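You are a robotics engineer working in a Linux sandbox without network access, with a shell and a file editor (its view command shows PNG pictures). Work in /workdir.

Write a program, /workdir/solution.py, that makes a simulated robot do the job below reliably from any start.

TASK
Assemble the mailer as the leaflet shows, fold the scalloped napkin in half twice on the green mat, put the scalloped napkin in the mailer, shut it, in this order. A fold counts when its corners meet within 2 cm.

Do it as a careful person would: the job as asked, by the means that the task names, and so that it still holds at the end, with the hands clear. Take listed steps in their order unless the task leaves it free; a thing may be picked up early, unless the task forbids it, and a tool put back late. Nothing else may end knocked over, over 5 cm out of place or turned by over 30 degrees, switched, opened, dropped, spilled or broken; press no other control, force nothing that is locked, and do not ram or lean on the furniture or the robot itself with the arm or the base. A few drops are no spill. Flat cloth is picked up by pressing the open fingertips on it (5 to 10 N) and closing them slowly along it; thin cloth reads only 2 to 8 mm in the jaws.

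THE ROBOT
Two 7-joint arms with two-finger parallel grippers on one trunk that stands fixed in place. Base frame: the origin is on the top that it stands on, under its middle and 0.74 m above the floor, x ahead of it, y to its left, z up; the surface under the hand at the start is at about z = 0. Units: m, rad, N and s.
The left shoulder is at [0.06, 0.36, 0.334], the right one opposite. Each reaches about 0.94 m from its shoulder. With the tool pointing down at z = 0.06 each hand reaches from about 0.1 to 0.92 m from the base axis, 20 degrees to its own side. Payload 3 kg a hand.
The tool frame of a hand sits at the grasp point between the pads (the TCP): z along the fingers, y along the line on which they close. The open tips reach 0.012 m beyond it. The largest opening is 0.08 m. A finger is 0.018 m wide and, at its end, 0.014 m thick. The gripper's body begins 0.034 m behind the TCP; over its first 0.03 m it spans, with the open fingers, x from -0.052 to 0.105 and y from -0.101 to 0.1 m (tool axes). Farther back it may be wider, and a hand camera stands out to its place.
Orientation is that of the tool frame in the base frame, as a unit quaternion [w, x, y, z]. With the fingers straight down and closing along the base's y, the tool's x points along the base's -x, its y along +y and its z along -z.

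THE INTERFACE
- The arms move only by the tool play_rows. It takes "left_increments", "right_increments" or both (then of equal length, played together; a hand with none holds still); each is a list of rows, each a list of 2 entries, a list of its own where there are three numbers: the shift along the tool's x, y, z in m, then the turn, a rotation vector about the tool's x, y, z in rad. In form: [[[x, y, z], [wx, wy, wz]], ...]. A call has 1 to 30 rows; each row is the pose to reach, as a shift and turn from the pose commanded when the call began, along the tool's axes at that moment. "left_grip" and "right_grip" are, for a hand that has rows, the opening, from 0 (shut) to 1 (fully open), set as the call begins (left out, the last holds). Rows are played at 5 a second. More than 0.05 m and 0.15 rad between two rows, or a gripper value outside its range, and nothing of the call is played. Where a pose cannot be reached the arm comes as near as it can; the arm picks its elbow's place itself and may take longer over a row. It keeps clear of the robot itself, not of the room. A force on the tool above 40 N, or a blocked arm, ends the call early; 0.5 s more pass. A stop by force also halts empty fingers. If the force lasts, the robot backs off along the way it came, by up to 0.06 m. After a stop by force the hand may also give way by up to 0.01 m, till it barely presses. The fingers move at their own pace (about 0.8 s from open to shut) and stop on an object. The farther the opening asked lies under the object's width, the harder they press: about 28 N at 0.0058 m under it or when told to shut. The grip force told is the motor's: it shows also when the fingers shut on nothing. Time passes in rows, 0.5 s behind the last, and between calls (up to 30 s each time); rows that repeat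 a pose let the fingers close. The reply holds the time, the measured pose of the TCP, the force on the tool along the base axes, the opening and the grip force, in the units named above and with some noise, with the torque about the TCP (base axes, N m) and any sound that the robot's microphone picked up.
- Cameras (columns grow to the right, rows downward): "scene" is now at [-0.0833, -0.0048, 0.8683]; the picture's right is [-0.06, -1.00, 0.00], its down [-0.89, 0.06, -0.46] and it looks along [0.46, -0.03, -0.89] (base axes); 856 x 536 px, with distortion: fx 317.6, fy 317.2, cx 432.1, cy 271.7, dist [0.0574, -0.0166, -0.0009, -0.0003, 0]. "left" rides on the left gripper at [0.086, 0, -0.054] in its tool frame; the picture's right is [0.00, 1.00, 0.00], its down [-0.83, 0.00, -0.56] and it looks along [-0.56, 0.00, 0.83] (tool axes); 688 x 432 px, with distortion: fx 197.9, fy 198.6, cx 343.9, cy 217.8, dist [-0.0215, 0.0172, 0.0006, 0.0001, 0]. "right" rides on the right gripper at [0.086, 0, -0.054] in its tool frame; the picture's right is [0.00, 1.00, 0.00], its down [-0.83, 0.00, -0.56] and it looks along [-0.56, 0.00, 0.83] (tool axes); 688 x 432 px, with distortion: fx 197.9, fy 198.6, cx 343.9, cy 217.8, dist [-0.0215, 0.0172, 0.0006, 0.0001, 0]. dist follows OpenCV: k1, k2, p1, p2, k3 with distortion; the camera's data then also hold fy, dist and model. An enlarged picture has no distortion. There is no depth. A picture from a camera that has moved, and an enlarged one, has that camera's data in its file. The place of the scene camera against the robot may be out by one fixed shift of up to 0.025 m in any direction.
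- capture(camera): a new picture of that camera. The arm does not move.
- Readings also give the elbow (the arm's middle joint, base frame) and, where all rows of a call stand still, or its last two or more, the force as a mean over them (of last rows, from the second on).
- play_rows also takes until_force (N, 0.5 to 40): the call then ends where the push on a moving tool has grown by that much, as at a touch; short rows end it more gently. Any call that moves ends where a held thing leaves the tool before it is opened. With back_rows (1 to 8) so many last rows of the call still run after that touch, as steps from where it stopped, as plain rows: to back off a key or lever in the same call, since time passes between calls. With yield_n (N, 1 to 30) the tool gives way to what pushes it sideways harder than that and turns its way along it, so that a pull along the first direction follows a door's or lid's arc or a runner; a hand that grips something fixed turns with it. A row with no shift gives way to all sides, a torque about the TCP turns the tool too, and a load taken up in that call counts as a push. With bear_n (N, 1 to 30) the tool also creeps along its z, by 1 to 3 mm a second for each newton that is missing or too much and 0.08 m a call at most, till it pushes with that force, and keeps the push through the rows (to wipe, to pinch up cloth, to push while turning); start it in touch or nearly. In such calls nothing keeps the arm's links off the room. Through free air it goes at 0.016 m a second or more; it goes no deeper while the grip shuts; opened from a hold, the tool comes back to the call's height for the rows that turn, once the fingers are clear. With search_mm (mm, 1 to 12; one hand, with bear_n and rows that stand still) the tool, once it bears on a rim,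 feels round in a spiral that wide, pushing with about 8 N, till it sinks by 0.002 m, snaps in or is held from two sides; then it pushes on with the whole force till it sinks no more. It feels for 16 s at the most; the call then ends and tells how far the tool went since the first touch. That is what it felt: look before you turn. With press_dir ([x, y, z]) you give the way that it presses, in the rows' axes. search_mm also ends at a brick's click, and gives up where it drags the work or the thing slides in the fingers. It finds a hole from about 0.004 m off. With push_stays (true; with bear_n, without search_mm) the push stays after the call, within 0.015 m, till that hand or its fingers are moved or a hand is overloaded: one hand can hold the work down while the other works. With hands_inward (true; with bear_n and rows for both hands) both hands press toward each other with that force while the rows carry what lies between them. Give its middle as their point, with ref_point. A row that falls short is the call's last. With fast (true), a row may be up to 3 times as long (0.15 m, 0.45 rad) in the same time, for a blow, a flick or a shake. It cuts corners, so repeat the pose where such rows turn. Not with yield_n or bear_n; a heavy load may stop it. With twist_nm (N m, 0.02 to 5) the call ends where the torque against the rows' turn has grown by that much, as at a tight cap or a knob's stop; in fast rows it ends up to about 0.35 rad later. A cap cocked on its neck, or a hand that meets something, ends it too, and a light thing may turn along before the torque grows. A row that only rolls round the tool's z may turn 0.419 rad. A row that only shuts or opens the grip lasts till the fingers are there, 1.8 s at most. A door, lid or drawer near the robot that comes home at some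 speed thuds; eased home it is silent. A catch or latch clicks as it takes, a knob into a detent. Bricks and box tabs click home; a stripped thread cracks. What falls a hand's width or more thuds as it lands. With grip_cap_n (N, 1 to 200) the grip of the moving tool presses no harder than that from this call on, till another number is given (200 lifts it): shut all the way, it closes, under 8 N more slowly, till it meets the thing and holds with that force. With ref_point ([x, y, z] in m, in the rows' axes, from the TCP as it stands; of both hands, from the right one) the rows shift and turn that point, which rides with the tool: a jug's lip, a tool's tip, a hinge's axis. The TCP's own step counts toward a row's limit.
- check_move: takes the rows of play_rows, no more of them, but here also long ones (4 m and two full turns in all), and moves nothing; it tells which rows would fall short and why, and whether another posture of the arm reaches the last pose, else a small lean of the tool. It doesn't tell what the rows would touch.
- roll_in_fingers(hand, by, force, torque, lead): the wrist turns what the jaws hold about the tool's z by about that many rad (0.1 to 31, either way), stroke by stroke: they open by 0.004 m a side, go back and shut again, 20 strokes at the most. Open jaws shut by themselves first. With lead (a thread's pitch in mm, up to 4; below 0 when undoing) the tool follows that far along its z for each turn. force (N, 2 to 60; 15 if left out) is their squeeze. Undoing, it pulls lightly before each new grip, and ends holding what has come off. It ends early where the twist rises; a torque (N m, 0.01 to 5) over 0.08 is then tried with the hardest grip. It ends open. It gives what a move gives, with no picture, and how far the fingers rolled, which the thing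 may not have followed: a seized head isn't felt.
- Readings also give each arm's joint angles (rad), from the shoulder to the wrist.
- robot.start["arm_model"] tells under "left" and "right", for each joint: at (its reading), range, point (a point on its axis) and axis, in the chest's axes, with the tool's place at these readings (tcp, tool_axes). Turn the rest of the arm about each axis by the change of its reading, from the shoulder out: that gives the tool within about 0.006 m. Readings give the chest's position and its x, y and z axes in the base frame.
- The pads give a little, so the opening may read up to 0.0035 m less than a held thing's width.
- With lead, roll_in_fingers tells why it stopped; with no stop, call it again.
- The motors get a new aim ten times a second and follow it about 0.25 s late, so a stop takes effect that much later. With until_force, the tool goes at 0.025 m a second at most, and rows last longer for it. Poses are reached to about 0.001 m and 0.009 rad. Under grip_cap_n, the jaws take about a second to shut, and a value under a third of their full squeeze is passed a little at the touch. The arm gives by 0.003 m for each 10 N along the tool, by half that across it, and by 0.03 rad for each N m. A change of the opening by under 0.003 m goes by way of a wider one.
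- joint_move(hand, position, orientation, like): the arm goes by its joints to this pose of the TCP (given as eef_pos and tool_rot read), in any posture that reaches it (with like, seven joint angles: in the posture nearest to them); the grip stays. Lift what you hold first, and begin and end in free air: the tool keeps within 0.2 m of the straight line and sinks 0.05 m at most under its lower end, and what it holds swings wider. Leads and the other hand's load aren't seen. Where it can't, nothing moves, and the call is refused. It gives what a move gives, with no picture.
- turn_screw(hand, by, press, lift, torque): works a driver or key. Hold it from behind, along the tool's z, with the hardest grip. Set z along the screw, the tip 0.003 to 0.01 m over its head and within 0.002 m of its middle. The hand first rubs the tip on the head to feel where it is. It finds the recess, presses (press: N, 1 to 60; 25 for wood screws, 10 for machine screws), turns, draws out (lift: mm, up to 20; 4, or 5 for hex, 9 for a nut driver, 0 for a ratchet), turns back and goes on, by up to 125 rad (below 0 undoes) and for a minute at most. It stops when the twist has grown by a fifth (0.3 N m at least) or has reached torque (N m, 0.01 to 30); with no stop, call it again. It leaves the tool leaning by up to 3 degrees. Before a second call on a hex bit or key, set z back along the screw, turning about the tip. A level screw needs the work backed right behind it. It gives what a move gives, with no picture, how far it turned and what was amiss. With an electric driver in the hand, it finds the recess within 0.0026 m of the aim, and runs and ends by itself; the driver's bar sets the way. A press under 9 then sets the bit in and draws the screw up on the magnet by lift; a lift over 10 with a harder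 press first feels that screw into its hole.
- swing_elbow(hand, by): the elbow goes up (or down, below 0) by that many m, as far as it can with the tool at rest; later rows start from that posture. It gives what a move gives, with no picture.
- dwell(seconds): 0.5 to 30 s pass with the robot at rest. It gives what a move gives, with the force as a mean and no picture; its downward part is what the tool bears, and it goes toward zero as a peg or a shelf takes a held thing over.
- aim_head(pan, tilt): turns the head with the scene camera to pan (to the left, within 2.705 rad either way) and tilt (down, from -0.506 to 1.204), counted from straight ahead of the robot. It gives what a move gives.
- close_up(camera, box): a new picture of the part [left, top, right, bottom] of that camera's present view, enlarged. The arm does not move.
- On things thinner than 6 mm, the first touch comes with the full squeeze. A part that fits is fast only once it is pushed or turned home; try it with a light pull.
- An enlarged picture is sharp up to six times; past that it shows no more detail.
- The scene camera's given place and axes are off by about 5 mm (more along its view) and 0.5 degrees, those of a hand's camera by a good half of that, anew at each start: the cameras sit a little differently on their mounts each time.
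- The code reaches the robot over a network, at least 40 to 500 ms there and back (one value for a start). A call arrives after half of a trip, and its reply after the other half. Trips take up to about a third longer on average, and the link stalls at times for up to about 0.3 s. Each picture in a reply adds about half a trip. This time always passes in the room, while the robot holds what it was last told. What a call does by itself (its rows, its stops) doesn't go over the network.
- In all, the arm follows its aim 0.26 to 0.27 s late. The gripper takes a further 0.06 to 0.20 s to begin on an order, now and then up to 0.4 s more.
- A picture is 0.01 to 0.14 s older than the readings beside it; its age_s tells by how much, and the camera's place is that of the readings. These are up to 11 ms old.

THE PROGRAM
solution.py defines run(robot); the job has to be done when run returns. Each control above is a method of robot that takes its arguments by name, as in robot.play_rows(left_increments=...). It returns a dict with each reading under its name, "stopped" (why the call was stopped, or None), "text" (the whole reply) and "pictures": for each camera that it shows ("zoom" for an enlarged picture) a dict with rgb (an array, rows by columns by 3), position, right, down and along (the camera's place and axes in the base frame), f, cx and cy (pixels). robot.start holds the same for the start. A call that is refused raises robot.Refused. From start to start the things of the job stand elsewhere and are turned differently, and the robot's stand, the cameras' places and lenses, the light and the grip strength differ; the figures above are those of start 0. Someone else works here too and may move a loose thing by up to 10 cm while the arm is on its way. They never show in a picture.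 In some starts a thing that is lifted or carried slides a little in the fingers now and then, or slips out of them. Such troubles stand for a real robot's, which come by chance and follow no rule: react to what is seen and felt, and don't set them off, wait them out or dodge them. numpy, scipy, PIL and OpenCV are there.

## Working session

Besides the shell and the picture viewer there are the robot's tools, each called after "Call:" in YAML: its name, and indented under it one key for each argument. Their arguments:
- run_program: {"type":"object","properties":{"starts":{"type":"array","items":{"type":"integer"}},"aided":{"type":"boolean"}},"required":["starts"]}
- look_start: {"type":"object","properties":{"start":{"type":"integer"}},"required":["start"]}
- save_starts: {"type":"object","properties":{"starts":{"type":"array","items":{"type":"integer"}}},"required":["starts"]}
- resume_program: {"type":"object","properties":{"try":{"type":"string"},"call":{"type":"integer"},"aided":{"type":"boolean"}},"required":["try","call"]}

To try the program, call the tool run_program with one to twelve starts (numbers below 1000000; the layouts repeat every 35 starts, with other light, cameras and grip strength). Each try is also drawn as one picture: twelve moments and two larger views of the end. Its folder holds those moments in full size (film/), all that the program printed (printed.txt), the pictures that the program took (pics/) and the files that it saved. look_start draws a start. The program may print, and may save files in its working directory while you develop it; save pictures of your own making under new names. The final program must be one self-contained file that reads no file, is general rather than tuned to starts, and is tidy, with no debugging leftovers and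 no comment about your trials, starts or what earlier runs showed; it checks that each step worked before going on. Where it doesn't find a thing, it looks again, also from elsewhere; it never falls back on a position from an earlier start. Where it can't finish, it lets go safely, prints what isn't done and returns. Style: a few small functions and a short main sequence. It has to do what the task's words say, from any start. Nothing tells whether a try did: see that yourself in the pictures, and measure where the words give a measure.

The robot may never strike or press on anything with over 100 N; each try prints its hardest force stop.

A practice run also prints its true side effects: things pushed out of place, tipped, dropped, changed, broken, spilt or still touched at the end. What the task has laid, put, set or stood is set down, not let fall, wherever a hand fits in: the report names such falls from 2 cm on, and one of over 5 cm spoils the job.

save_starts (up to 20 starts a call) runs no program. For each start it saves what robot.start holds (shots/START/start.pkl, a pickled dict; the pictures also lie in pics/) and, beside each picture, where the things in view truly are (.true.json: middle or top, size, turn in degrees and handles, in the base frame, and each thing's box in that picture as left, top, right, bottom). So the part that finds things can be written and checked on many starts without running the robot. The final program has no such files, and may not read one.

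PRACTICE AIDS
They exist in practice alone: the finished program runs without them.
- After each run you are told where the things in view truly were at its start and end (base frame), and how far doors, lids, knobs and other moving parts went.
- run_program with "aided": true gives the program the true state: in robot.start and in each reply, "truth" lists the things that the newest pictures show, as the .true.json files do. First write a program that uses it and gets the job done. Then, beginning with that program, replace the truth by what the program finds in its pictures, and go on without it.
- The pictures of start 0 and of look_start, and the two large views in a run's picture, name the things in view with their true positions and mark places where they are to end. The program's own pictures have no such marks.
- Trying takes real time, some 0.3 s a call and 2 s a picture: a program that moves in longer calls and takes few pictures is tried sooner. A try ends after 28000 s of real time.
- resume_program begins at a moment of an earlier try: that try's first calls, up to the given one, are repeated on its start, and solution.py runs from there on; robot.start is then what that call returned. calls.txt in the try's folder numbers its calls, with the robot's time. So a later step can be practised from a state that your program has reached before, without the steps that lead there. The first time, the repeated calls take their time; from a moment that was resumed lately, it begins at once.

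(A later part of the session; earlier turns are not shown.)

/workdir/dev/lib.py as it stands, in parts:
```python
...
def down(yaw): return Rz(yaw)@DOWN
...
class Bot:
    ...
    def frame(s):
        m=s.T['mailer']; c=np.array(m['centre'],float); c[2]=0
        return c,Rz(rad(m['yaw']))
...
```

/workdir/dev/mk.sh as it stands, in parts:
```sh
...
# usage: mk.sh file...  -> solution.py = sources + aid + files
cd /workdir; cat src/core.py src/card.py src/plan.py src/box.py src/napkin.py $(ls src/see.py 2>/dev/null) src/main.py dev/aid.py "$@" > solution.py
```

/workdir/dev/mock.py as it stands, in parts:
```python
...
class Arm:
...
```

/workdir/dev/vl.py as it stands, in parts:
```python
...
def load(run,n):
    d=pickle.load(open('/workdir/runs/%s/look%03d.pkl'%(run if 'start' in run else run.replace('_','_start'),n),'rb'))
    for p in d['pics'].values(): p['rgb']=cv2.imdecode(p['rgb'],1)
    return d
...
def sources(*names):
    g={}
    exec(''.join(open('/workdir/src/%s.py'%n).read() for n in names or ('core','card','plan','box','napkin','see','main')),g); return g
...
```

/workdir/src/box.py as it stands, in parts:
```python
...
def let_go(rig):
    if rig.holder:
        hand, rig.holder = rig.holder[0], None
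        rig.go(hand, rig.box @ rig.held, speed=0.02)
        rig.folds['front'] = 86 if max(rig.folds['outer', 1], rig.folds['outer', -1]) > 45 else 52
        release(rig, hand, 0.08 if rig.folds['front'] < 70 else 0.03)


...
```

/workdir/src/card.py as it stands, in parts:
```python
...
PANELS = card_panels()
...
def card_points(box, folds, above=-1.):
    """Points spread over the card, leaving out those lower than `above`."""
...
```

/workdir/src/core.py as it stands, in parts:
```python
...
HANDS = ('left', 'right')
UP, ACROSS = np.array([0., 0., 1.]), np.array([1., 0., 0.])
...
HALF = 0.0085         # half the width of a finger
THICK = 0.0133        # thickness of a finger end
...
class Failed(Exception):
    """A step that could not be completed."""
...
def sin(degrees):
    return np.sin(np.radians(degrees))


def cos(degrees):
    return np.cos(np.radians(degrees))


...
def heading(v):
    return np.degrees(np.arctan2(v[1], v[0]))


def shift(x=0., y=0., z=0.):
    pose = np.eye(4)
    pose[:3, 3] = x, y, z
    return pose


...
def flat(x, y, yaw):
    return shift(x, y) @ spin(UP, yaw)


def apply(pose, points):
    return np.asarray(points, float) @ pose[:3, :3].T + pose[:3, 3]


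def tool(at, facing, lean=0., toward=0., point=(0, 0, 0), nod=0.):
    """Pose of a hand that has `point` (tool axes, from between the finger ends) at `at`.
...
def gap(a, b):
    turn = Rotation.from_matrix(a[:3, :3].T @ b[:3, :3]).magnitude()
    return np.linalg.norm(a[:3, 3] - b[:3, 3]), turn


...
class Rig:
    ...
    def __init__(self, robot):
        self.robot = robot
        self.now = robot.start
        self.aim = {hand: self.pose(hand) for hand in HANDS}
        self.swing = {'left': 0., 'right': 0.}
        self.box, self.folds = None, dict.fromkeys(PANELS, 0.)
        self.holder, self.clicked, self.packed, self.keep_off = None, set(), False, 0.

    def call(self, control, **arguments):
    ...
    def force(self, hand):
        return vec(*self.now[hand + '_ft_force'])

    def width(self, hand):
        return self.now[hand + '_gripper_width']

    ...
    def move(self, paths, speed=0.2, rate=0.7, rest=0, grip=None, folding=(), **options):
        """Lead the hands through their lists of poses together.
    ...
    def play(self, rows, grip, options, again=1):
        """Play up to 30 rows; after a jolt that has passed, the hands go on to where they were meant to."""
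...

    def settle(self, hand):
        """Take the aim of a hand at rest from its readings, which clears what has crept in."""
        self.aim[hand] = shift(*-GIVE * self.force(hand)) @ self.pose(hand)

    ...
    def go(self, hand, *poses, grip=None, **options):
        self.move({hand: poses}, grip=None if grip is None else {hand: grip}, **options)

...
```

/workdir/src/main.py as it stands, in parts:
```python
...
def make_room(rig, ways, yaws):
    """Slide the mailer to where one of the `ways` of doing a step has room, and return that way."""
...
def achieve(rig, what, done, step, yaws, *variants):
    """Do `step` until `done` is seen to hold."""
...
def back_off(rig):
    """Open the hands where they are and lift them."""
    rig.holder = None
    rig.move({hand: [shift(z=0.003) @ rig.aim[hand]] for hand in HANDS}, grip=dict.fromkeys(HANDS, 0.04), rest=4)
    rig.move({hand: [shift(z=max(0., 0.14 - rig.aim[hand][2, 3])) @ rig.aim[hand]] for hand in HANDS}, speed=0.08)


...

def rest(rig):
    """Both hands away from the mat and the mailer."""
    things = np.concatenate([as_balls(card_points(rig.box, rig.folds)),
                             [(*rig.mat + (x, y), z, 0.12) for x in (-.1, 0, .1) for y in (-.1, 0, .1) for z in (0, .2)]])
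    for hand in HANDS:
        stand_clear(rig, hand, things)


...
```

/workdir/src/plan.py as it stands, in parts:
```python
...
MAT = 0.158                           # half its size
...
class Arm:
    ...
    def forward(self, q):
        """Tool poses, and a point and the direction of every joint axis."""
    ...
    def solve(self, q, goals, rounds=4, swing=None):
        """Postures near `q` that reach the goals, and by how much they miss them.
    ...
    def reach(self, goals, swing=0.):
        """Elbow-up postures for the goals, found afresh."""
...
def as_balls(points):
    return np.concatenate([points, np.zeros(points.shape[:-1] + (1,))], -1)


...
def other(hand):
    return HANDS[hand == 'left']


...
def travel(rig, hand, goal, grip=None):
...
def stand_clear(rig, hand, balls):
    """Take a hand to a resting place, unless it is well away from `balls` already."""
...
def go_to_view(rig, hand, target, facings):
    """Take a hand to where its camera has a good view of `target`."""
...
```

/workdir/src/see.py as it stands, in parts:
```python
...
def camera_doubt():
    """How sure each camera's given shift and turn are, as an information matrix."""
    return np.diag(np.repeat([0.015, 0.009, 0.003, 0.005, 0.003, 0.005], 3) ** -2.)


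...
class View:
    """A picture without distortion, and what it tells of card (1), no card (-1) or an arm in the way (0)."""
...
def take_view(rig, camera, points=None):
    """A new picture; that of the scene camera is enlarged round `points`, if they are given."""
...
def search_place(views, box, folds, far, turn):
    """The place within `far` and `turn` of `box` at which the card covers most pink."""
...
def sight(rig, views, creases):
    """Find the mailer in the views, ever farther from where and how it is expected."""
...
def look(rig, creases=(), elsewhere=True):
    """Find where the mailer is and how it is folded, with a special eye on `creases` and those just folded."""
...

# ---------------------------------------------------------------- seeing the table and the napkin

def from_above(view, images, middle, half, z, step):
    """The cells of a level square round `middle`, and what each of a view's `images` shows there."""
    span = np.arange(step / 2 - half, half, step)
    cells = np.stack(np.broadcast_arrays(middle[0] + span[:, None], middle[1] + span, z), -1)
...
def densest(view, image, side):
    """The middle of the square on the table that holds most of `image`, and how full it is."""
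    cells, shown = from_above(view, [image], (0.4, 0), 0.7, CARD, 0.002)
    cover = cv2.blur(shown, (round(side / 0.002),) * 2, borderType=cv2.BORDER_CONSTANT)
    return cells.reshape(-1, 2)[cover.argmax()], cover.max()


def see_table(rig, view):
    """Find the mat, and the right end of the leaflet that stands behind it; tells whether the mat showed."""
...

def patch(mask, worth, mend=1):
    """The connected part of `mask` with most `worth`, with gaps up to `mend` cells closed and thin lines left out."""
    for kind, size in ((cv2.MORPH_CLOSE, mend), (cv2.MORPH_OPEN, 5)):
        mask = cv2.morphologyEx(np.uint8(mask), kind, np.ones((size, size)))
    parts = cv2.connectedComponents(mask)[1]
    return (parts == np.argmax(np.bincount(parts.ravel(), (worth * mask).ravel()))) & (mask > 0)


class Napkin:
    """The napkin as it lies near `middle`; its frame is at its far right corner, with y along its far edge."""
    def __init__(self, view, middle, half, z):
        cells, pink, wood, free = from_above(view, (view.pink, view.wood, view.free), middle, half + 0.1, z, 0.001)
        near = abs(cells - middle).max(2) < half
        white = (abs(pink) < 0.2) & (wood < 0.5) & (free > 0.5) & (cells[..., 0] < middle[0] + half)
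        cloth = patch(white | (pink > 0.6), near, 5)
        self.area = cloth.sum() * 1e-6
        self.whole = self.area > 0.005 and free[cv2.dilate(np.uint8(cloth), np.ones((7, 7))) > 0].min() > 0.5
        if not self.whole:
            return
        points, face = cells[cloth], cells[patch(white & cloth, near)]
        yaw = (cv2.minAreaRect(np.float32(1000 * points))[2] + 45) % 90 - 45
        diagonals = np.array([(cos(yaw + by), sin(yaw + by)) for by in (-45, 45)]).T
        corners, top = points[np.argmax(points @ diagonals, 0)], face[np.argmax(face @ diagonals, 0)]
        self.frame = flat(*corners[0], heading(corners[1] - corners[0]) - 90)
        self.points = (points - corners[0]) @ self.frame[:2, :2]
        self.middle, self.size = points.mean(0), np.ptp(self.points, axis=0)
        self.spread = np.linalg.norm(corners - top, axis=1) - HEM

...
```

```bash
cd /workdir && cat > src/napkin.py <<'EOF'


# ---------------------------------------------------------------- handling the napkin

CLOTH = 0.004         # height of its top on the mat
LAYER = 0.0004        # and what each further layer adds
INSET = 0.05          # how far from its far edge the folded napkin is taken


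def touch(rig, hand, spot, newtons):
    """Come down on `spot` in small steps till the hand pushes with about that force; returns its aim then."""
    rig.go(hand, shift(z=0.003) @ spot, speed=0.05, rest=2)
    rig.settle(hand)
    free, low = rig.force(hand)[2], shift(z=0.0005) @ spot
    for _ in range(7):
        if not rig.jog(hand, low, 3):
            return shift(z=-0.001) @ spot
        push = rig.force(hand)[2] - free
        if push > 0.8 * newtons:
            break
        low = shift(z=-np.clip(0.0003 * (newtons - push), 0.0005, 0.0012)) @ low
    return low


def gather(rig, hand, spot, opening, newtons, slide=0):
    """Press the open fingers on the cloth and close them along it; returns how thick it is in the jaws.

    With `slide` the hand moves along its y as they close, so that one finger stays where it is.
    """
    rig.go(hand, shift(z=0.008) @ spot, grip=opening, speed=0.05)
    low, along = touch(rig, hand, spot, newtons), slide * opening / 2 * spot[:3, 1]
    for part in np.linspace(0, 1, int(opening / 0.006) + 1)[1:]:
        left = (1 - part) * opening
        rig.jog(hand, shift(*part * along + 0.0008 * (left < 0.012) * UP) @ low, 2, max(0.001, left))
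    rig.go(hand, *[shift(*along + z * UP) @ spot for z in (0.002, 0.005)], speed=0.03, rest=2, grip=0)
    return rig.width(hand)


def pinch(rig, hand, spot, opening):
    for attempt in range(8):
        if 0.0005 < gather(rig, hand, spot, opening + 0.004 * (attempt // 2), 4) < 0.012:
            return
    raise Failed('the napkin could not be pinched')


def scoop(rig, hand, edge, side, layers, reach, tilt, enough):
    """Hold the cloth down `reach` inside its edge and push all layers up against that finger with the other."""
    opening = reach + 0.005
    spot = edge @ tool((0, -side * reach, CLOTH + (layers - 1) * LAYER), 180, tilt, 90 * side,
                       (0, -side * opening / 2, 0))
    travel(rig, hand, shift(z=0.02) @ spot, opening)
    if enough[0] < gather(rig, hand, spot, opening, 6, -side) < enough[1]:
        return
    rig.go(hand, edge @ tool((0, side * (0.008 - reach), 0.008), 180), grip=0.024, rest=3)
    rig.go(hand, shift(z=0.03) @ rig.aim[hand])
    raise Failed('the fingers did not get all layers of the napkin')


def lay(rig, spots, way, length, drag=0.01, opening=0.014):
    """Let hanging cloth down along `way` from where the hands end, at `spots`, and leave it."""
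    rig.move({hand: [shift(*(length + drag) * (1 - sin(t)) * way + ((length - 0.003) * cos(t) + 0.003) * UP) @ spot
                     for t in range(0, 91, 15)] for hand, spot in spots.items()}, speed=0.06, rest=1)
    rig.move({hand: [shift(*0.003 * UP - opening / 2 * way) @ rig.aim[hand]] for hand in spots},
             grip=dict.fromkeys(spots, opening), rest=3)
    rig.move({hand: [shift(z=0.05) @ rig.aim[hand]] for hand in spots}, speed=0.06)


def fold_by_ridge(rig, first, napkin, opening=0.024, length=0.105):
    """Lift the open napkin by its middle line, so that the halves hang together, and lay it down."""
    middle = flat(*napkin.middle, heading(napkin.frame[:, 0]))
    spots = {hand: middle @ tool((0, 0.085 * side, CLOTH), 90 * side, nod=15, point=(HALF, 0, 0))
             for hand, side in (('right', -1), ('left', 1))}
    for hand in (first, other(first)):
        travel(rig, hand, shift(z=0.02) @ spots[hand], opening)
    for hand, spot in spots.items():
        pinch(rig, hand, spot, opening)
    far = middle[:3, 0]
    rig.move({hand: [shift(*out * far + z * UP) @ spot
                     for out, z in ((0, 0.03), (0.3 * length, 0.8 * length), (length + 0.01, length + 0.03))]
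              for hand, spot in spots.items()}, speed=0.1, rest=4)
    lay(rig, spots, far, length)


def fold_over(rig, hand, napkin, reach=0.042):
    """Take the left end of the halved napkin over to the right one, and stroke its corners flat."""
    edge = napkin.edge(1, INSET)
    span = gap(edge, napkin.edge(-1, INSET))[0]
    end = span - reach - 0.002

    def at(along, z, lean=0, inset=INSET):
        return edge @ tool((INSET - inset, -along, z + THICK * sin(lean)), 180, lean, 270)
    scoop(rig, hand, edge, 1, 2, reach, 1.1, (0.0024, 0.005))
    rig.go(hand, *[at(reach + t * (end - reach), CLOTH * (1 + t) + z, lean) for t, z, lean in (
        (0, .009, 0), (.06, .025, 0), (.25, .048, 6), (.5, .056, 16), (.75, .044, 26), (.92, .02, 30), (1, .002, 30))],
        speed=0.08, rest=1)
    rig.go(hand, at(end + 0.008, 0.012, 20), at(end + 0.016, 0.012, 5), grip=0.04, rest=3, speed=0.03, rate=0.4)
    rig.go(hand, shift(z=0.035) @ rig.aim[hand], speed=0.06)
    stroke = [at(span - short, z, 0, 0.012) for short, z in (
        (.055, .035), (.055, .0095), (.03, .0085), (.004, .008), (.004, .0045), (.004, .03))]
    rig.go(hand, stroke[0], grip=0)
    rig.go(hand, *stroke[1:-1], speed=0.04, rest=4)
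    rig.go(hand, stroke[-1], speed=0.05)


def pick_napkin(rig, napkin, side=1, inset=INSET, reach=0.044, tilt=2.):
    """Lift the folded napkin by all its layers; returns the length that hangs from the fingers."""
    edge = napkin.edge(side, inset)
    length = gap(edge, napkin.edge(-side, inset))[0] - reach
    scoop(rig, 'right', edge, side, 4, reach, tilt, (0.0027, 0.014))
    rig.go('right', *[edge @ tool((0, -side * (reach + on * length), z), 180)
                      for on, z in ((0, 0.022), (0.3, 0.85 * length), (1, length + 0.05))], speed=0.1, rest=2)
    return length


def lay_in_box(rig, side=1, length=0.082, nod=8):
    spot = rig.box @ tool((-0.026 * side, -0.008, 0.008), 270, nod=nod)
    way = side * rig.box[:3, 0]
    travel(rig, 'right', shift(*(length + 0.01) * way + 0.17 * UP) @ spot)
    lay(rig, {'right': spot}, way, length, opening=0.02)
    rig.go('right', shift(*0.06 * UP - 0.04 * rig.box[:3, 1]) @ rig.aim['right'])
EOF
python3 - <<'EOF'
import re
def sub(path,a,b,n=1):
    s=open(path).read(); assert s.count(a)>=1,(path,a); open(path,'w').write(s.replace(a,b) if n==0 else s.replace(a,b,n))
sub('src/core.py',"""        self.swing = {'left': 0., 'right': 0.}
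        self.box, self.folds = None, dict.fromkeys(PANELS, 0.)
""","""        self.arms = {hand: Arm(robot.start, hand) for hand in HANDS}
        self.swing = {'left': 0., 'right': 0.}
        self.overview, self.skew, self.sure = robot.start['pictures']['scene'], np.zeros((3, 6)), camera_doubt()
        self.box, self.folds, self.seen = None, dict.fromkeys(PANELS, 0.), dict.fromkeys(PANELS, 0.)
""")
sub('src/core.py',"""    def settle(self, hand):
""","""    def jog(self, hand, pose, rows, grip=None):
        \"\"\"A small step in contact; tells whether it ran to its end.\"\"\"
        try:
            self.play({hand: [pose] * rows}, {} if grip is None else {hand: grip}, {}, 0)
        except Failed:
            return False
        return True

    def settle(self, hand):
""")
sub('src/see.py',"""        cloth = patch(white | (pink > 0.6), near, 5)
""","""        hem = (pink > 0.2) & (cv2.dilate(pink, np.ones((5, 5))) > 0.65)
        cloth = patch(white | hem, near, 5)
""")
sub('src/see.py',"""def patch(mask""","""def align_scene(rig, scene, close):
    \"\"\"Take the scene camera's shift from where it and a hand's camera see the blank.\"\"\"
    rig.box = sight(rig, [close], []).box
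    offset = (rig.box - search_place([scene], rig.box, rig.folds, 0.05, 4))[:3, 3]
    rig.skew[0, :3] += offset @ scene.mount[:3, :3]


def patch(mask""")
sub('src/see.py',"""# ---------------------------------------------------------------- seeing the table and the napkin
""","""# ---------------------------------------------------------------- seeing the table and the napkin

HEM = 0.009           # from a corner of the napkin to its white

""")
open('src/see.py','a').write('''

def look_at_napkin(rig, hand, middle, half=MAT, z=CLOTH):
    """Hold a hand's camera over `middle` and find the napkin; from farther up if it is not all in view."""
    for x, y, height in ((0, 0, 0.2), (0.02, 0, 0.28), (-0.04, -0.06, 0.3)):
        travel(rig, hand, tool((*middle + (x, y), height), 180))
        napkin = Napkin(take_view(rig, hand), middle, half, z)
        if napkin.whole:
            return napkin
    raise Failed('the napkin is not to be seen')
''')
s=open('src/main.py').read()
a=s.index('def rest(rig)'); 
s=s[:a]+'''def rest(rig, hands=HANDS):
    """Hands away from the mat and the mailer."""
    over_mat = [(*rig.mat + (x, y), z, 0.12) for x in (-.1, 0, .1) for y in (-.1, 0, .1) for z in (0, .2)]
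    for hand in hands:
        stand_clear(rig, hand, np.concatenate([as_balls(card_points(rig.box, rig.folds)), over_mat]))


def survey(rig):
    """Find the mat and the blank, and learn the cameras' errors by looking at the blank from several sides."""
    pan, tilt = rig.now['head pan, tilt']
    for turn in (0.25, -0.25, None):
        first = View(rig, 'scene', rig.overview)
        middle, cover = densest(first, first.card > 0.5, 0.3)
        if see_table(rig, first) and cover > 0.15:
            break
        if turn is None:
            raise Failed('the mat and the mailer are not to be seen')
        rig.call('aim_head', pan=pan + turn, tilt=tilt)
        rig.overview = rig.call('capture', camera='scene')['pictures']['scene']
    rig.box = search_place([first], flat(*middle, 0), rig.folds, 0.15, 180)
    rig.go('left', shift(-0.04, 0, 0.05) @ rig.aim['left'])
    for hand, sides in (('right', ((260, 240, 280), (110, 130, 90))), ('left', ((200, 180, 220), (50, 70, 30)))):
        target = apply(rig.box, (0, 0.03, 0))
        stand_clear(rig, other(hand), np.array([(*target[:2], z, 0.2) for z in (0.1, 0.3, 0.5)]))
        for facings in sides:
            go_to_view(rig, hand, target, facings)
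            if not rig.skew.any():
                align_scene(rig, first, take_view(rig, hand))
            look(rig, elsewhere=False)
            see_table(rig, first)


def fold_napkin(rig):
    """Fold the napkin till it is seen to lie in four."""
    hand, side = HANDS[int(rig.mat[1] < 0.2)], None
    for _ in range(8):
        rest(rig, [other(hand)])
        napkin = look_at_napkin(rig, hand, rig.mat)
        side = side or napkin.size.mean()
        folds = np.round(np.log2(side / napkin.size))
        if napkin.spread[:2 - int(folds[1] > 0)].max() > 0.03 or (abs(napkin.size - side / 2 ** folds) > 0.04).any():
            raise Failed('the corners of the napkin do not meet')
        if folds[1]:
            return
        try:
            (fold_over if folds[0] else fold_by_ridge)(rig, hand, napkin)
        except Failed as trouble:
            print('folding the napkin: %s' % trouble)
            back_off(rig)
    raise Failed('the napkin would not be folded')


def pack(rig):
    """Take the folded napkin into the mailer."""
    rest(rig, ['left'])
    for _ in range(5):
        try:
            length = pick_napkin(rig, look_at_napkin(rig, 'right', rig.mat))
            break
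        except Failed as trouble:
            print('picking the napkin up: %s' % trouble)
    else:
        raise Failed('the napkin would not be picked up')
    lay_in_box(rig, length=length)
    rig.packed = True
    look(rig)


def clear_mat(rig):
    """Slide the mailer away from the mat, to where the napkin can be laid in it."""
    rig.keep_off = 0.11
    make_room(rig, [lay_in_box], range(230, 301, 10))
    rig.keep_off = 0.
    let_go(rig)


def shut(rig):
    achieve(rig, 'shut the lid', lambda f: f['lid'] > 84, shut_lid, (260, 290), (62, 45), (68, 45), (66, 52))
    rest(rig)
'''
open('src/main.py','w').write(s)
EOF
python3 - <<'EOF'
import pickle
d=pickle.load(open('/workdir/shots/0/start.pkl','rb')); print(list(d.keys())); print({k:(v if k!='rgb' else v.shape) for k,v in d['pictures']['scene'].items()})
EOF
cat dev/mock.py
```

```text
['stopped', 'text', 'clock', 'left_eef_pos', 'left_tool_rot', 'left_ft_force', 'left_torque', 'left_gripper_width', 'left_gripper_force', 'left_joint angles', 'left_elbow', 'right_eef_pos', 'right_tool_rot', 'right_ft_force', 'right_torque', 'right_gripper_width', 'right_gripper_force', 'right_joint angles', 'right_elbow', 'chest position', 'chest axes', 'head pan, tilt', 'pictures', 'arm_model']
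{'position': array([-0.0833, -0.0048,  0.8683]), 'right': array([-0.0628, -0.998 ,  0.    ]), 'down': array([-0.8858,  0.0557, -0.4607]), 'along': array([ 0.4598, -0.0289, -0.8875]), 'f': 317.6, 'cx': 432.1, 'cy': 271.7, 'fy': 317.2, 'dist': array([ 0.0574, -0.0166, -0.0009, -0.0003,  0.    ]), 'model': 'radial', 'age_s': 0.037, 'rgb': (536, 856, 3)}
"""Offline robot: follows rows by IK, reports reach and clearances. No contact physics."""
import pickle,json,sys,numpy as np
from scipy.spatial.transform import Rotation as Ro
def rot(a,t):
    K=np.array([[0,-a[2],a[1]],[a[2],0,-a[0]],[-a[1],a[0],0]]); return np.eye(3)+np.sin(t)*K+(1-np.cos(t))*K@K
class Arm:
    pull=0.003
    def __init__(s,m,chest):
        s.at=np.array(m['at']); s.rng=np.array(m['range']); s.pt=np.array(m['point'])+chest; s.ax=np.array(m['axis']); s.ax/=np.linalg.norm(s.ax,axis=1)[:,None]
        s.T0=np.eye(4); s.T0[:3,3]=np.array(m['tcp'])+chest; s.T0[:3,:3]=Ro.from_matrix(np.array(m['tool_axes']).T).as_matrix(); s.q=s.at.copy(); s.inw=-np.sign(s.pt[0][1])*np.sign(s.fk(np.array([0,0,0,1.5,0,1.5,0.]))[2][5][1])
    def fk(s,q):
        R=np.eye(3); t=np.zeros(3); P=[]; A=[]
        for i in range(7):
            P.append(R@s.pt[i]+t); A.append(R@s.ax[i]); r=rot(s.ax[i],q[i]-s.at[i]); t=t+R@(s.pt[i]-r@s.pt[i]); R=R@r
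        T=np.eye(4); T[:3,:3]=R@s.T0[:3,:3]; T[:3,3]=R@s.T0[:3,3]+t
        return T,np.array(P),np.array(A)
    def ik(s,G,n=12):
        q=s.q.copy(); lo,hi=s.rng[:,0]+.02,s.rng[:,1]-.02
        for i in range(n):
            T,P,A=s.fk(q); e=np.r_[G[:3,3]-T[:3,3],0.3*Ro.from_matrix(G[:3,:3]@T[:3,:3].T).as_rotvec()]
            if i>1 and np.linalg.norm(e)<2e-4: break
            J=np.vstack([np.cross(A,T[:3,3]-P).T,0.3*A.T])
            m=np.minimum(q-lo,hi-q); W=np.clip(m/0.3,0.02,1)
            Ji=(J*W).T@np.linalg.inv((J*W)@J.T+1e-4*np.eye(6))
            g=(np.maximum(0,0.5-(q-lo))-np.maximum(0,0.5-(hi-q)))*0.3; g[2]-=s.pull*q[2]
            q=np.clip(q+np.clip(Ji@e+(np.eye(7)-Ji@J)@g*(i<3),-.3,.3),lo,hi)
        s.q=q; T,P,A=s.fk(q)
        return np.linalg.norm(G[:3,3]-T[:3,3])+0.2*Ro.from_matrix(G[:3,:3]@T[:3,:3].T).magnitude()
    def balls(s):
        T,P,A=s.fk(s.q); z=T[:3,2]; p=T[:3,3]; B=[]
        def seg(a,b,r,n): B.extend([[*(a+(b-a)*t),r] for t in np.linspace(0,1,n)])
        seg(P[0]-[0,0,.22],P[0],.085,4); seg(P[1],P[2],.075,4); seg(P[3]-.055*A[3],P[3]+.055*A[3],.065,2); o=.075*s.inw*A[5]; seg(P[5]+o+.15*(P[3]-P[5])/.39,P[5]+o,.05,3); seg(P[3],P[4],.065,6); seg(P[5]-.03*A[5],P[5]+.03*A[5],.06,2); seg(p-.25*z,p-.12*z,.052,4)
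        n=len(B)
        for y in(-.075,-.04,0,.04,.075):
            for x in(-.025,.01): B.append([*(T@[x,y,-.061,1])[:3],.027])
        B.append([*(T@[.085,0,-.068,1])[:3],.022])
        return np.array(B),n
NAMES=['base']*4+['upper']*4+['elbow']*2+['bulge']*3+['fore']*6+['j6']*2+['wrist']*4+['body']*10+['cam']
class Mock:
    class Refused(Exception): pass
    def __init__(s,start,mat=None):
        st=pickle.load(open(f'/workdir/shots/{start}/start.pkl','rb'))
        s.T={t['name']:t for t in json.load(open(f'/workdir/shots/{start}/pics/000_scene.true.json'))['things']}
        s.mat=np.array(s.T['green mat']['top']); s.leaf=np.array(s.T['mailer leaflet']['centre'])
        s.arm={h:Arm(st['arm_model'][h],np.array([0,0,.334])) for h in('left','right')}
        s.cmd={h:a.T0.copy() for h,a in s.arm.items()}; s.w={h:.08 for h in s.arm}; s.t=0; s.worst={}; s.pair={}; s.calls=0; s.trace={}
        s.start=dict(st,**s.reply()); s.start['pictures']=st['pictures']; s.start['truth']=list(s.T.values()); s.extra=None
    def reply(s):
        r={'clock':s.t,'stopped':None,'text':'heard: click','pictures':{}}
        for h,T in s.cmd.items():
            q=Ro.from_matrix(T[:3,:3]).as_quat()
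            r.update({h+'_eef_pos':T[:3,3].tolist(),h+'_tool_rot':[q[3],*q[:3]],h+'_ft_force':[0,0,0],h+'_torque':[0,0,0],h+'_gripper_width':s.w[h],h+'_joint angles':s.arm[h].q.tolist()})
        return r
    def where(s):
        f=sys._getframe(2)
        while f.f_code.co_name in('play','move','go','set_grip','press','call','play_rows','free','swing_to'): f=f.f_back
        return '%s:%d'%(f.f_code.co_name,f.f_lineno-f.f_code.co_firstlineno)
    def log(s,w,kind,v):
        if v<(-.01 if 'reach' in kind else -9 if 'joint' in kind else 0) and getattr(s,'said',0)!=(s.calls,kind):
            s.said=(s.calls,kind); f=sys._getframe(1); st=[]
            while f: st.append(f.f_code.co_name); f=f.f_back
            st=[n for n in st[::-1] if n not in('<module>','g','run','call','play','move','go','play_rows','check','<lambda>','achieve','counted','joint_move','assemble')]
            h='right' if kind[0]=='r' else 'left'; s.trace.setdefault((s.calls,kind),'!%d %s %s %.3f %s q%s'%(s.calls,'>'.join(st),kind,v,s.cmd[h][:3,3].round(2),s.arm[h].q.round(1)))
        if v<s.worst.get((w,kind),9): s.worst[w,kind]=v
    def play_rows(s,**k):
        w=s.where(); base={h:s.cmd[h].copy() for h in s.arm}; n=max(len(k.get(h+'_increments',[])) for h in s.arm); s.calls+=1
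        assert 1<=n<=30
        for i in range(n):
            for h in s.arm:
                rows=k.get(h+'_increments')
                if not rows: continue
                assert len(rows)==n
                D=np.eye(4); D[:3,3]=rows[i][0]; D[:3,:3]=Ro.from_rotvec(rows[i][1]).as_matrix(); G=base[h]@D
                d=np.linalg.inv(s.cmd[h])@G; assert np.linalg.norm(d[:3,3])<=.0501 and Ro.from_matrix(d[:3,:3]).magnitude()<=.1501,(w,d)
                s.cmd[h]=G; a=s.arm[h]; s.log(w,h[0]+' reach',-a.ik(G))
                m=np.minimum(a.q-a.rng[:,0],a.rng[:,1]-a.q); s.log(w,h[0]+' joint%d'%(m.argmin()+1),m.min())
            s.check(w,[h for h in s.arm if k.get(h+'_increments')])
        for h in s.arm:
            if h+'_grip' in k: s.w[h]=max(k[h+'_grip']*.08,.002)
        s.maxbear=max(getattr(s,"maxbear",0),n*("bear_n" in k)); s.t+=n*.2+.9; return s.reply()
    def check(s,w,hands):
        B={h:a.balls() for h,a in s.arm.items()}
        for h,(b,nb) in B.items():
            if h not in hands: continue
            c=b[8:]
            s.log(w,h[0]+' backwall',(s.mat[0]+.38-c[:,0]-c[:,3]).min()); s.log(w,h[0]+' rightwall',(b[:,1]-b[:,3]-s.mat[1]+.83).min()); s.log(w,h[0]+' table',(c[:,2]-c[:,3]).min()+.02)
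            dx=np.maximum(0,(s.leaf[0]-.097+.4*c[:,2]-c[:,0])*.93); dy=np.maximum(0,abs(c[:,1]-s.leaf[1])-.215); dz=np.maximum(0,c[:,2]-.265)
            s.log(w,h[0]+' leaflet',(np.sqrt(dx*dx+dy*dy+dz*dz)-c[:,3]).min())
            s.log(w,h[0]+' pole',(np.hypot(c[:,0]+.05,c[:,1])-c[:,3]-.03).min())
            c=b[19:]; o=b[:5]; s.log(w,h[0]+' self',(np.linalg.norm(c[:,None,:3]-o[None,:,:3],axis=2)-c[:,None,3]-o[None,:,3]).min())
            if s.extra is not None: s.extra(s,w,h,b[8:])
        a,b=B['left'][0],B['right'][0]; D=np.linalg.norm(a[:,None,:3]-b[None,:,:3],axis=2)-a[:,None,3]-b[None,:,3]; i,j=np.unravel_index(D.argmin(),D.shape)
        if D.min()<s.worst.get((w,'arms'),9): s.pair[w]=NAMES[i]+'/'+NAMES[j]
        s.log(w,'arms',D.min())
    def joint_move(s,hand,position,orientation,like):
        a=s.arm[hand]; q0=a.q.copy(); w=s.where(); s.calls+=1
        for t in np.linspace(0,1,15): a.q=q0+t*(np.array(like)-q0); s.check(w,[hand])
        T=np.eye(4); T[:3,3]=position; T[:3,:3]=Ro.from_quat(np.roll(orientation,-1)).as_matrix(); s.cmd[hand]=T; a.ik(T); s.t+=1+abs(a.q-q0).max()/.7; return s.reply()
    def dwell(s,seconds): s.t+=seconds+.4; return s.reply()
    def aim_head(s,**k): return s.reply()
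    def capture(s,camera): s.t+=.6; return dict(s.reply(),pictures={camera:s.start['pictures'][camera]})
    def close_up(s,camera,box): s.t+=.6; return dict(s.reply(),pictures={'zoom':s.start['pictures'][camera]})
    def problems(s):
        lim=lambda k:-.002 if 'reach' in k else .05 if 'joint' in k else .02
        return [(w,k+(' '+s.pair[w] if k=='arms' else ''),round(v,3)) for (w,k),v in s.worst.items() if v<lim(k)]
```

```bash
cd /workdir && cat > /tmp/sw.py <<'EOF'
import sys; sys.path.insert(0,'/workdir/dev')
from vl import *
g=sources(); globals().update(g); np.set_printoptions(precision=2,suppress=True,linewidth=200)
st=pickle.load(open('shots/0/start.pkl','rb')); L=Arm(st,'left')
for mx,my in((.37,.03),(.37,.13),(.37,.23),(.37,.28),(.32,.03),(.32,.13)):
    spot=flat(mx-.004,my,0)@tool((0,.085,.004),90,nod=15,point=(HALF,0,0))
    for sw in(0,.12,.2,.28,-.15):
        q=L.reach(spot[None],sw); q,miss=L.solve(q,spot[None]); p=L.forward(q)[1]
        print(mx,my,sw,q[0],'miss%.3f'%miss[0],'elbow',p[3,0],'lim %.2f'%np.minimum(q-L.low,L.high-q).min())
EOF
python3 /tmp/sw.py; for s in 5 7 8 22; do grep -n "" runs/067_start$s/calls.txt | sed -n 20,22p | cut -c1-300; done
```

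```text
0.37 0.03 0 [ 0.01  0.49  0.69  2.7   0.75 -0.14 -1.7 ] miss0.000 elbow [0.26 0.31 0.58] lim 0.34
0.37 0.03 0.12 [-0.    0.49  0.66  2.72  0.54 -0.14 -1.53] miss0.000 elbow [0.27 0.31 0.58] lim 0.31
0.37 0.03 0.2 [-0.    0.48  0.64  2.74  0.42 -0.15 -1.43] miss0.000 elbow [0.27 0.31 0.58] lim 0.30
0.37 0.03 0.28 [-0.    0.48  0.62  2.74  0.32 -0.15 -1.35] miss0.000 elbow [0.27 0.31 0.58] lim 0.29
0.37 0.03 -0.15 [ 0.12  0.48  0.65  2.6   1.26 -0.09 -2.14] miss0.000 elbow [0.26 0.29 0.58] lim 0.43
0.37 0.13 0 [-0.35  0.49  0.86  2.74  1.25 -0.13 -2.4 ] miss0.000 elbow [0.27 0.37 0.59] lim 0.30
0.37 0.13 0.12 [-0.4   0.49  0.87  2.79  0.96 -0.15 -2.15] miss0.000 elbow [0.26 0.38 0.59] lim 0.24
0.37 0.13 0.2 [-0.41  0.48  0.86  2.81  0.85 -0.15 -2.05] miss0.000 elbow [0.26 0.38 0.59] lim 0.22
0.37 0.13 0.28 [-0.41  0.48  0.84  2.83  0.75 -0.16 -1.97] miss0.000 elbow [0.26 0.38 0.59] lim 0.21
0.37 0.13 -0.15 [ 0.45  0.33  0.12  2.68  1.61  0.18 -2.61] miss0.000 elbow [0.22 0.27 0.61] lim 0.35
0.37 0.23 0 [-0.23  0.32  0.47  2.78  1.38  0.12 -2.73] miss0.000 elbow [0.23 0.36 0.61] lim 0.26
0.37 0.23 0.12 [-0.58  0.39  0.77  2.82  1.12 -0.01 -2.55] miss0.000 elbow [0.24 0.41 0.6 ] lim 0.21
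0.37 0.23 0.2 [-0.67  0.41  0.83  2.86  0.93 -0.05 -2.39] miss0.000 elbow [0.24 0.42 0.6 ] lim 0.18
0.37 0.23 0.28 [-0.72  0.42  0.84  2.88  0.77 -0.06 -2.26] miss0.000 elbow [0.23 0.43 0.6 ] lim 0.16
0.37 0.23 -0.15 [ 0.29  0.28 -0.02  2.77  1.49  0.26 -2.78] miss0.000 elbow [0.22 0.31 0.61] lim 0.27
0.37 0.28 0 [-0.33  0.29  0.39  2.8   1.23  0.16 -2.74] miss0.000 elbow [0.23 0.38 0.61] lim 0.24
0.37 0.28 0.12 [-0.68  0.35  0.69  2.84  0.97  0.05 -2.55] miss0.000 elbow [0.22 0.42 0.61] lim 0.19
0.37 0.28 0.2 [-0.8   0.37  0.76  2.88  0.75  0.02 -2.38] miss0.000 elbow [0.22 0.44 0.61] lim 0.16
0.37 0.28 0.28 [-0.86  0.38  0.77  2.9   0.53 -0.01 -2.22] miss0.000 elbow [0.22 0.45 0.61] lim 0.14
0.37 0.28 -0.15 [ 0.18  0.28 -0.08  2.78  1.38  0.29 -2.83] miss0.000 elbow [0.22 0.34 0.62] lim 0.26
0.32 0.03 0 [-0.04  0.51  0.78  2.83  0.56 -0.27 -1.48] miss0.000 elbow [0.27 0.31 0.58] lim 0.20
0.32 0.03 0.12 [-0.05  0.52  0.8   2.83  0.61 -0.27 -1.53] miss0.000 elbow [0.27 0.31 0.58] lim 0.21
0.32 0.03 0.2 [-0.06  0.53  0.82  2.82  0.65 -0.28 -1.57] miss0.000 elbow [0.27 0.31 0.58] lim 0.22
0.32 0.03 0.28 [-0.07  0.53  0.84  2.81  0.7  -0.28 -1.61] miss0.000 elbow [0.27 0.31 0.58] lim 0.22
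0.32 0.03 -0.15 [-0.03  0.5   0.76  2.84  0.51 -0.27 -1.44] miss0.000 elbow [0.27 0.31 0.58] lim 0.20
0.32 0.13 0 [-0.56  0.6   1.04  2.92  0.89 -0.35 -2.08] miss0.000 elbow [0.28 0.41 0.57] lim 0.11
0.32 0.13 0.12 [-0.58  0.64  1.07  2.91  0.98 -0.37 -2.17] miss0.000 elbow [0.28 0.42 0.56] lim 0.13
0.32 0.13 0.2 [-0.59  0.67  1.09  2.89  1.04 -0.39 -2.24] miss0.000 elbow [0.29 0.43 0.56] lim 0.14
0.32 0.13 0.28 [-0.61  0.69  1.1   2.88  1.08 -0.41 -2.28] miss0.000 elbow [0.29 0.43 0.55] lim 0.15
0.32 0.13 -0.15 [ 0.48  0.29  0.17  2.75  1.91  0.17 -2.83] miss0.000 elbow [0.2  0.27 0.61] lim 0.28
20:20 31.4 s play_rows
21:21 33.1 s play_rows
22:22 34.5 s play_rows
20:20 30.2 s play_rows
21:21 31.4 s play_rows
22:22 35.1 s play_rows
20:20 31.7 s play_rows
21:21 33.3 s play_rows
22:22 34.6 s play_rows
20:20 35.1 s play_rows
21:21 36.6 s play_rows
22:22 37.8 s play_rows
```

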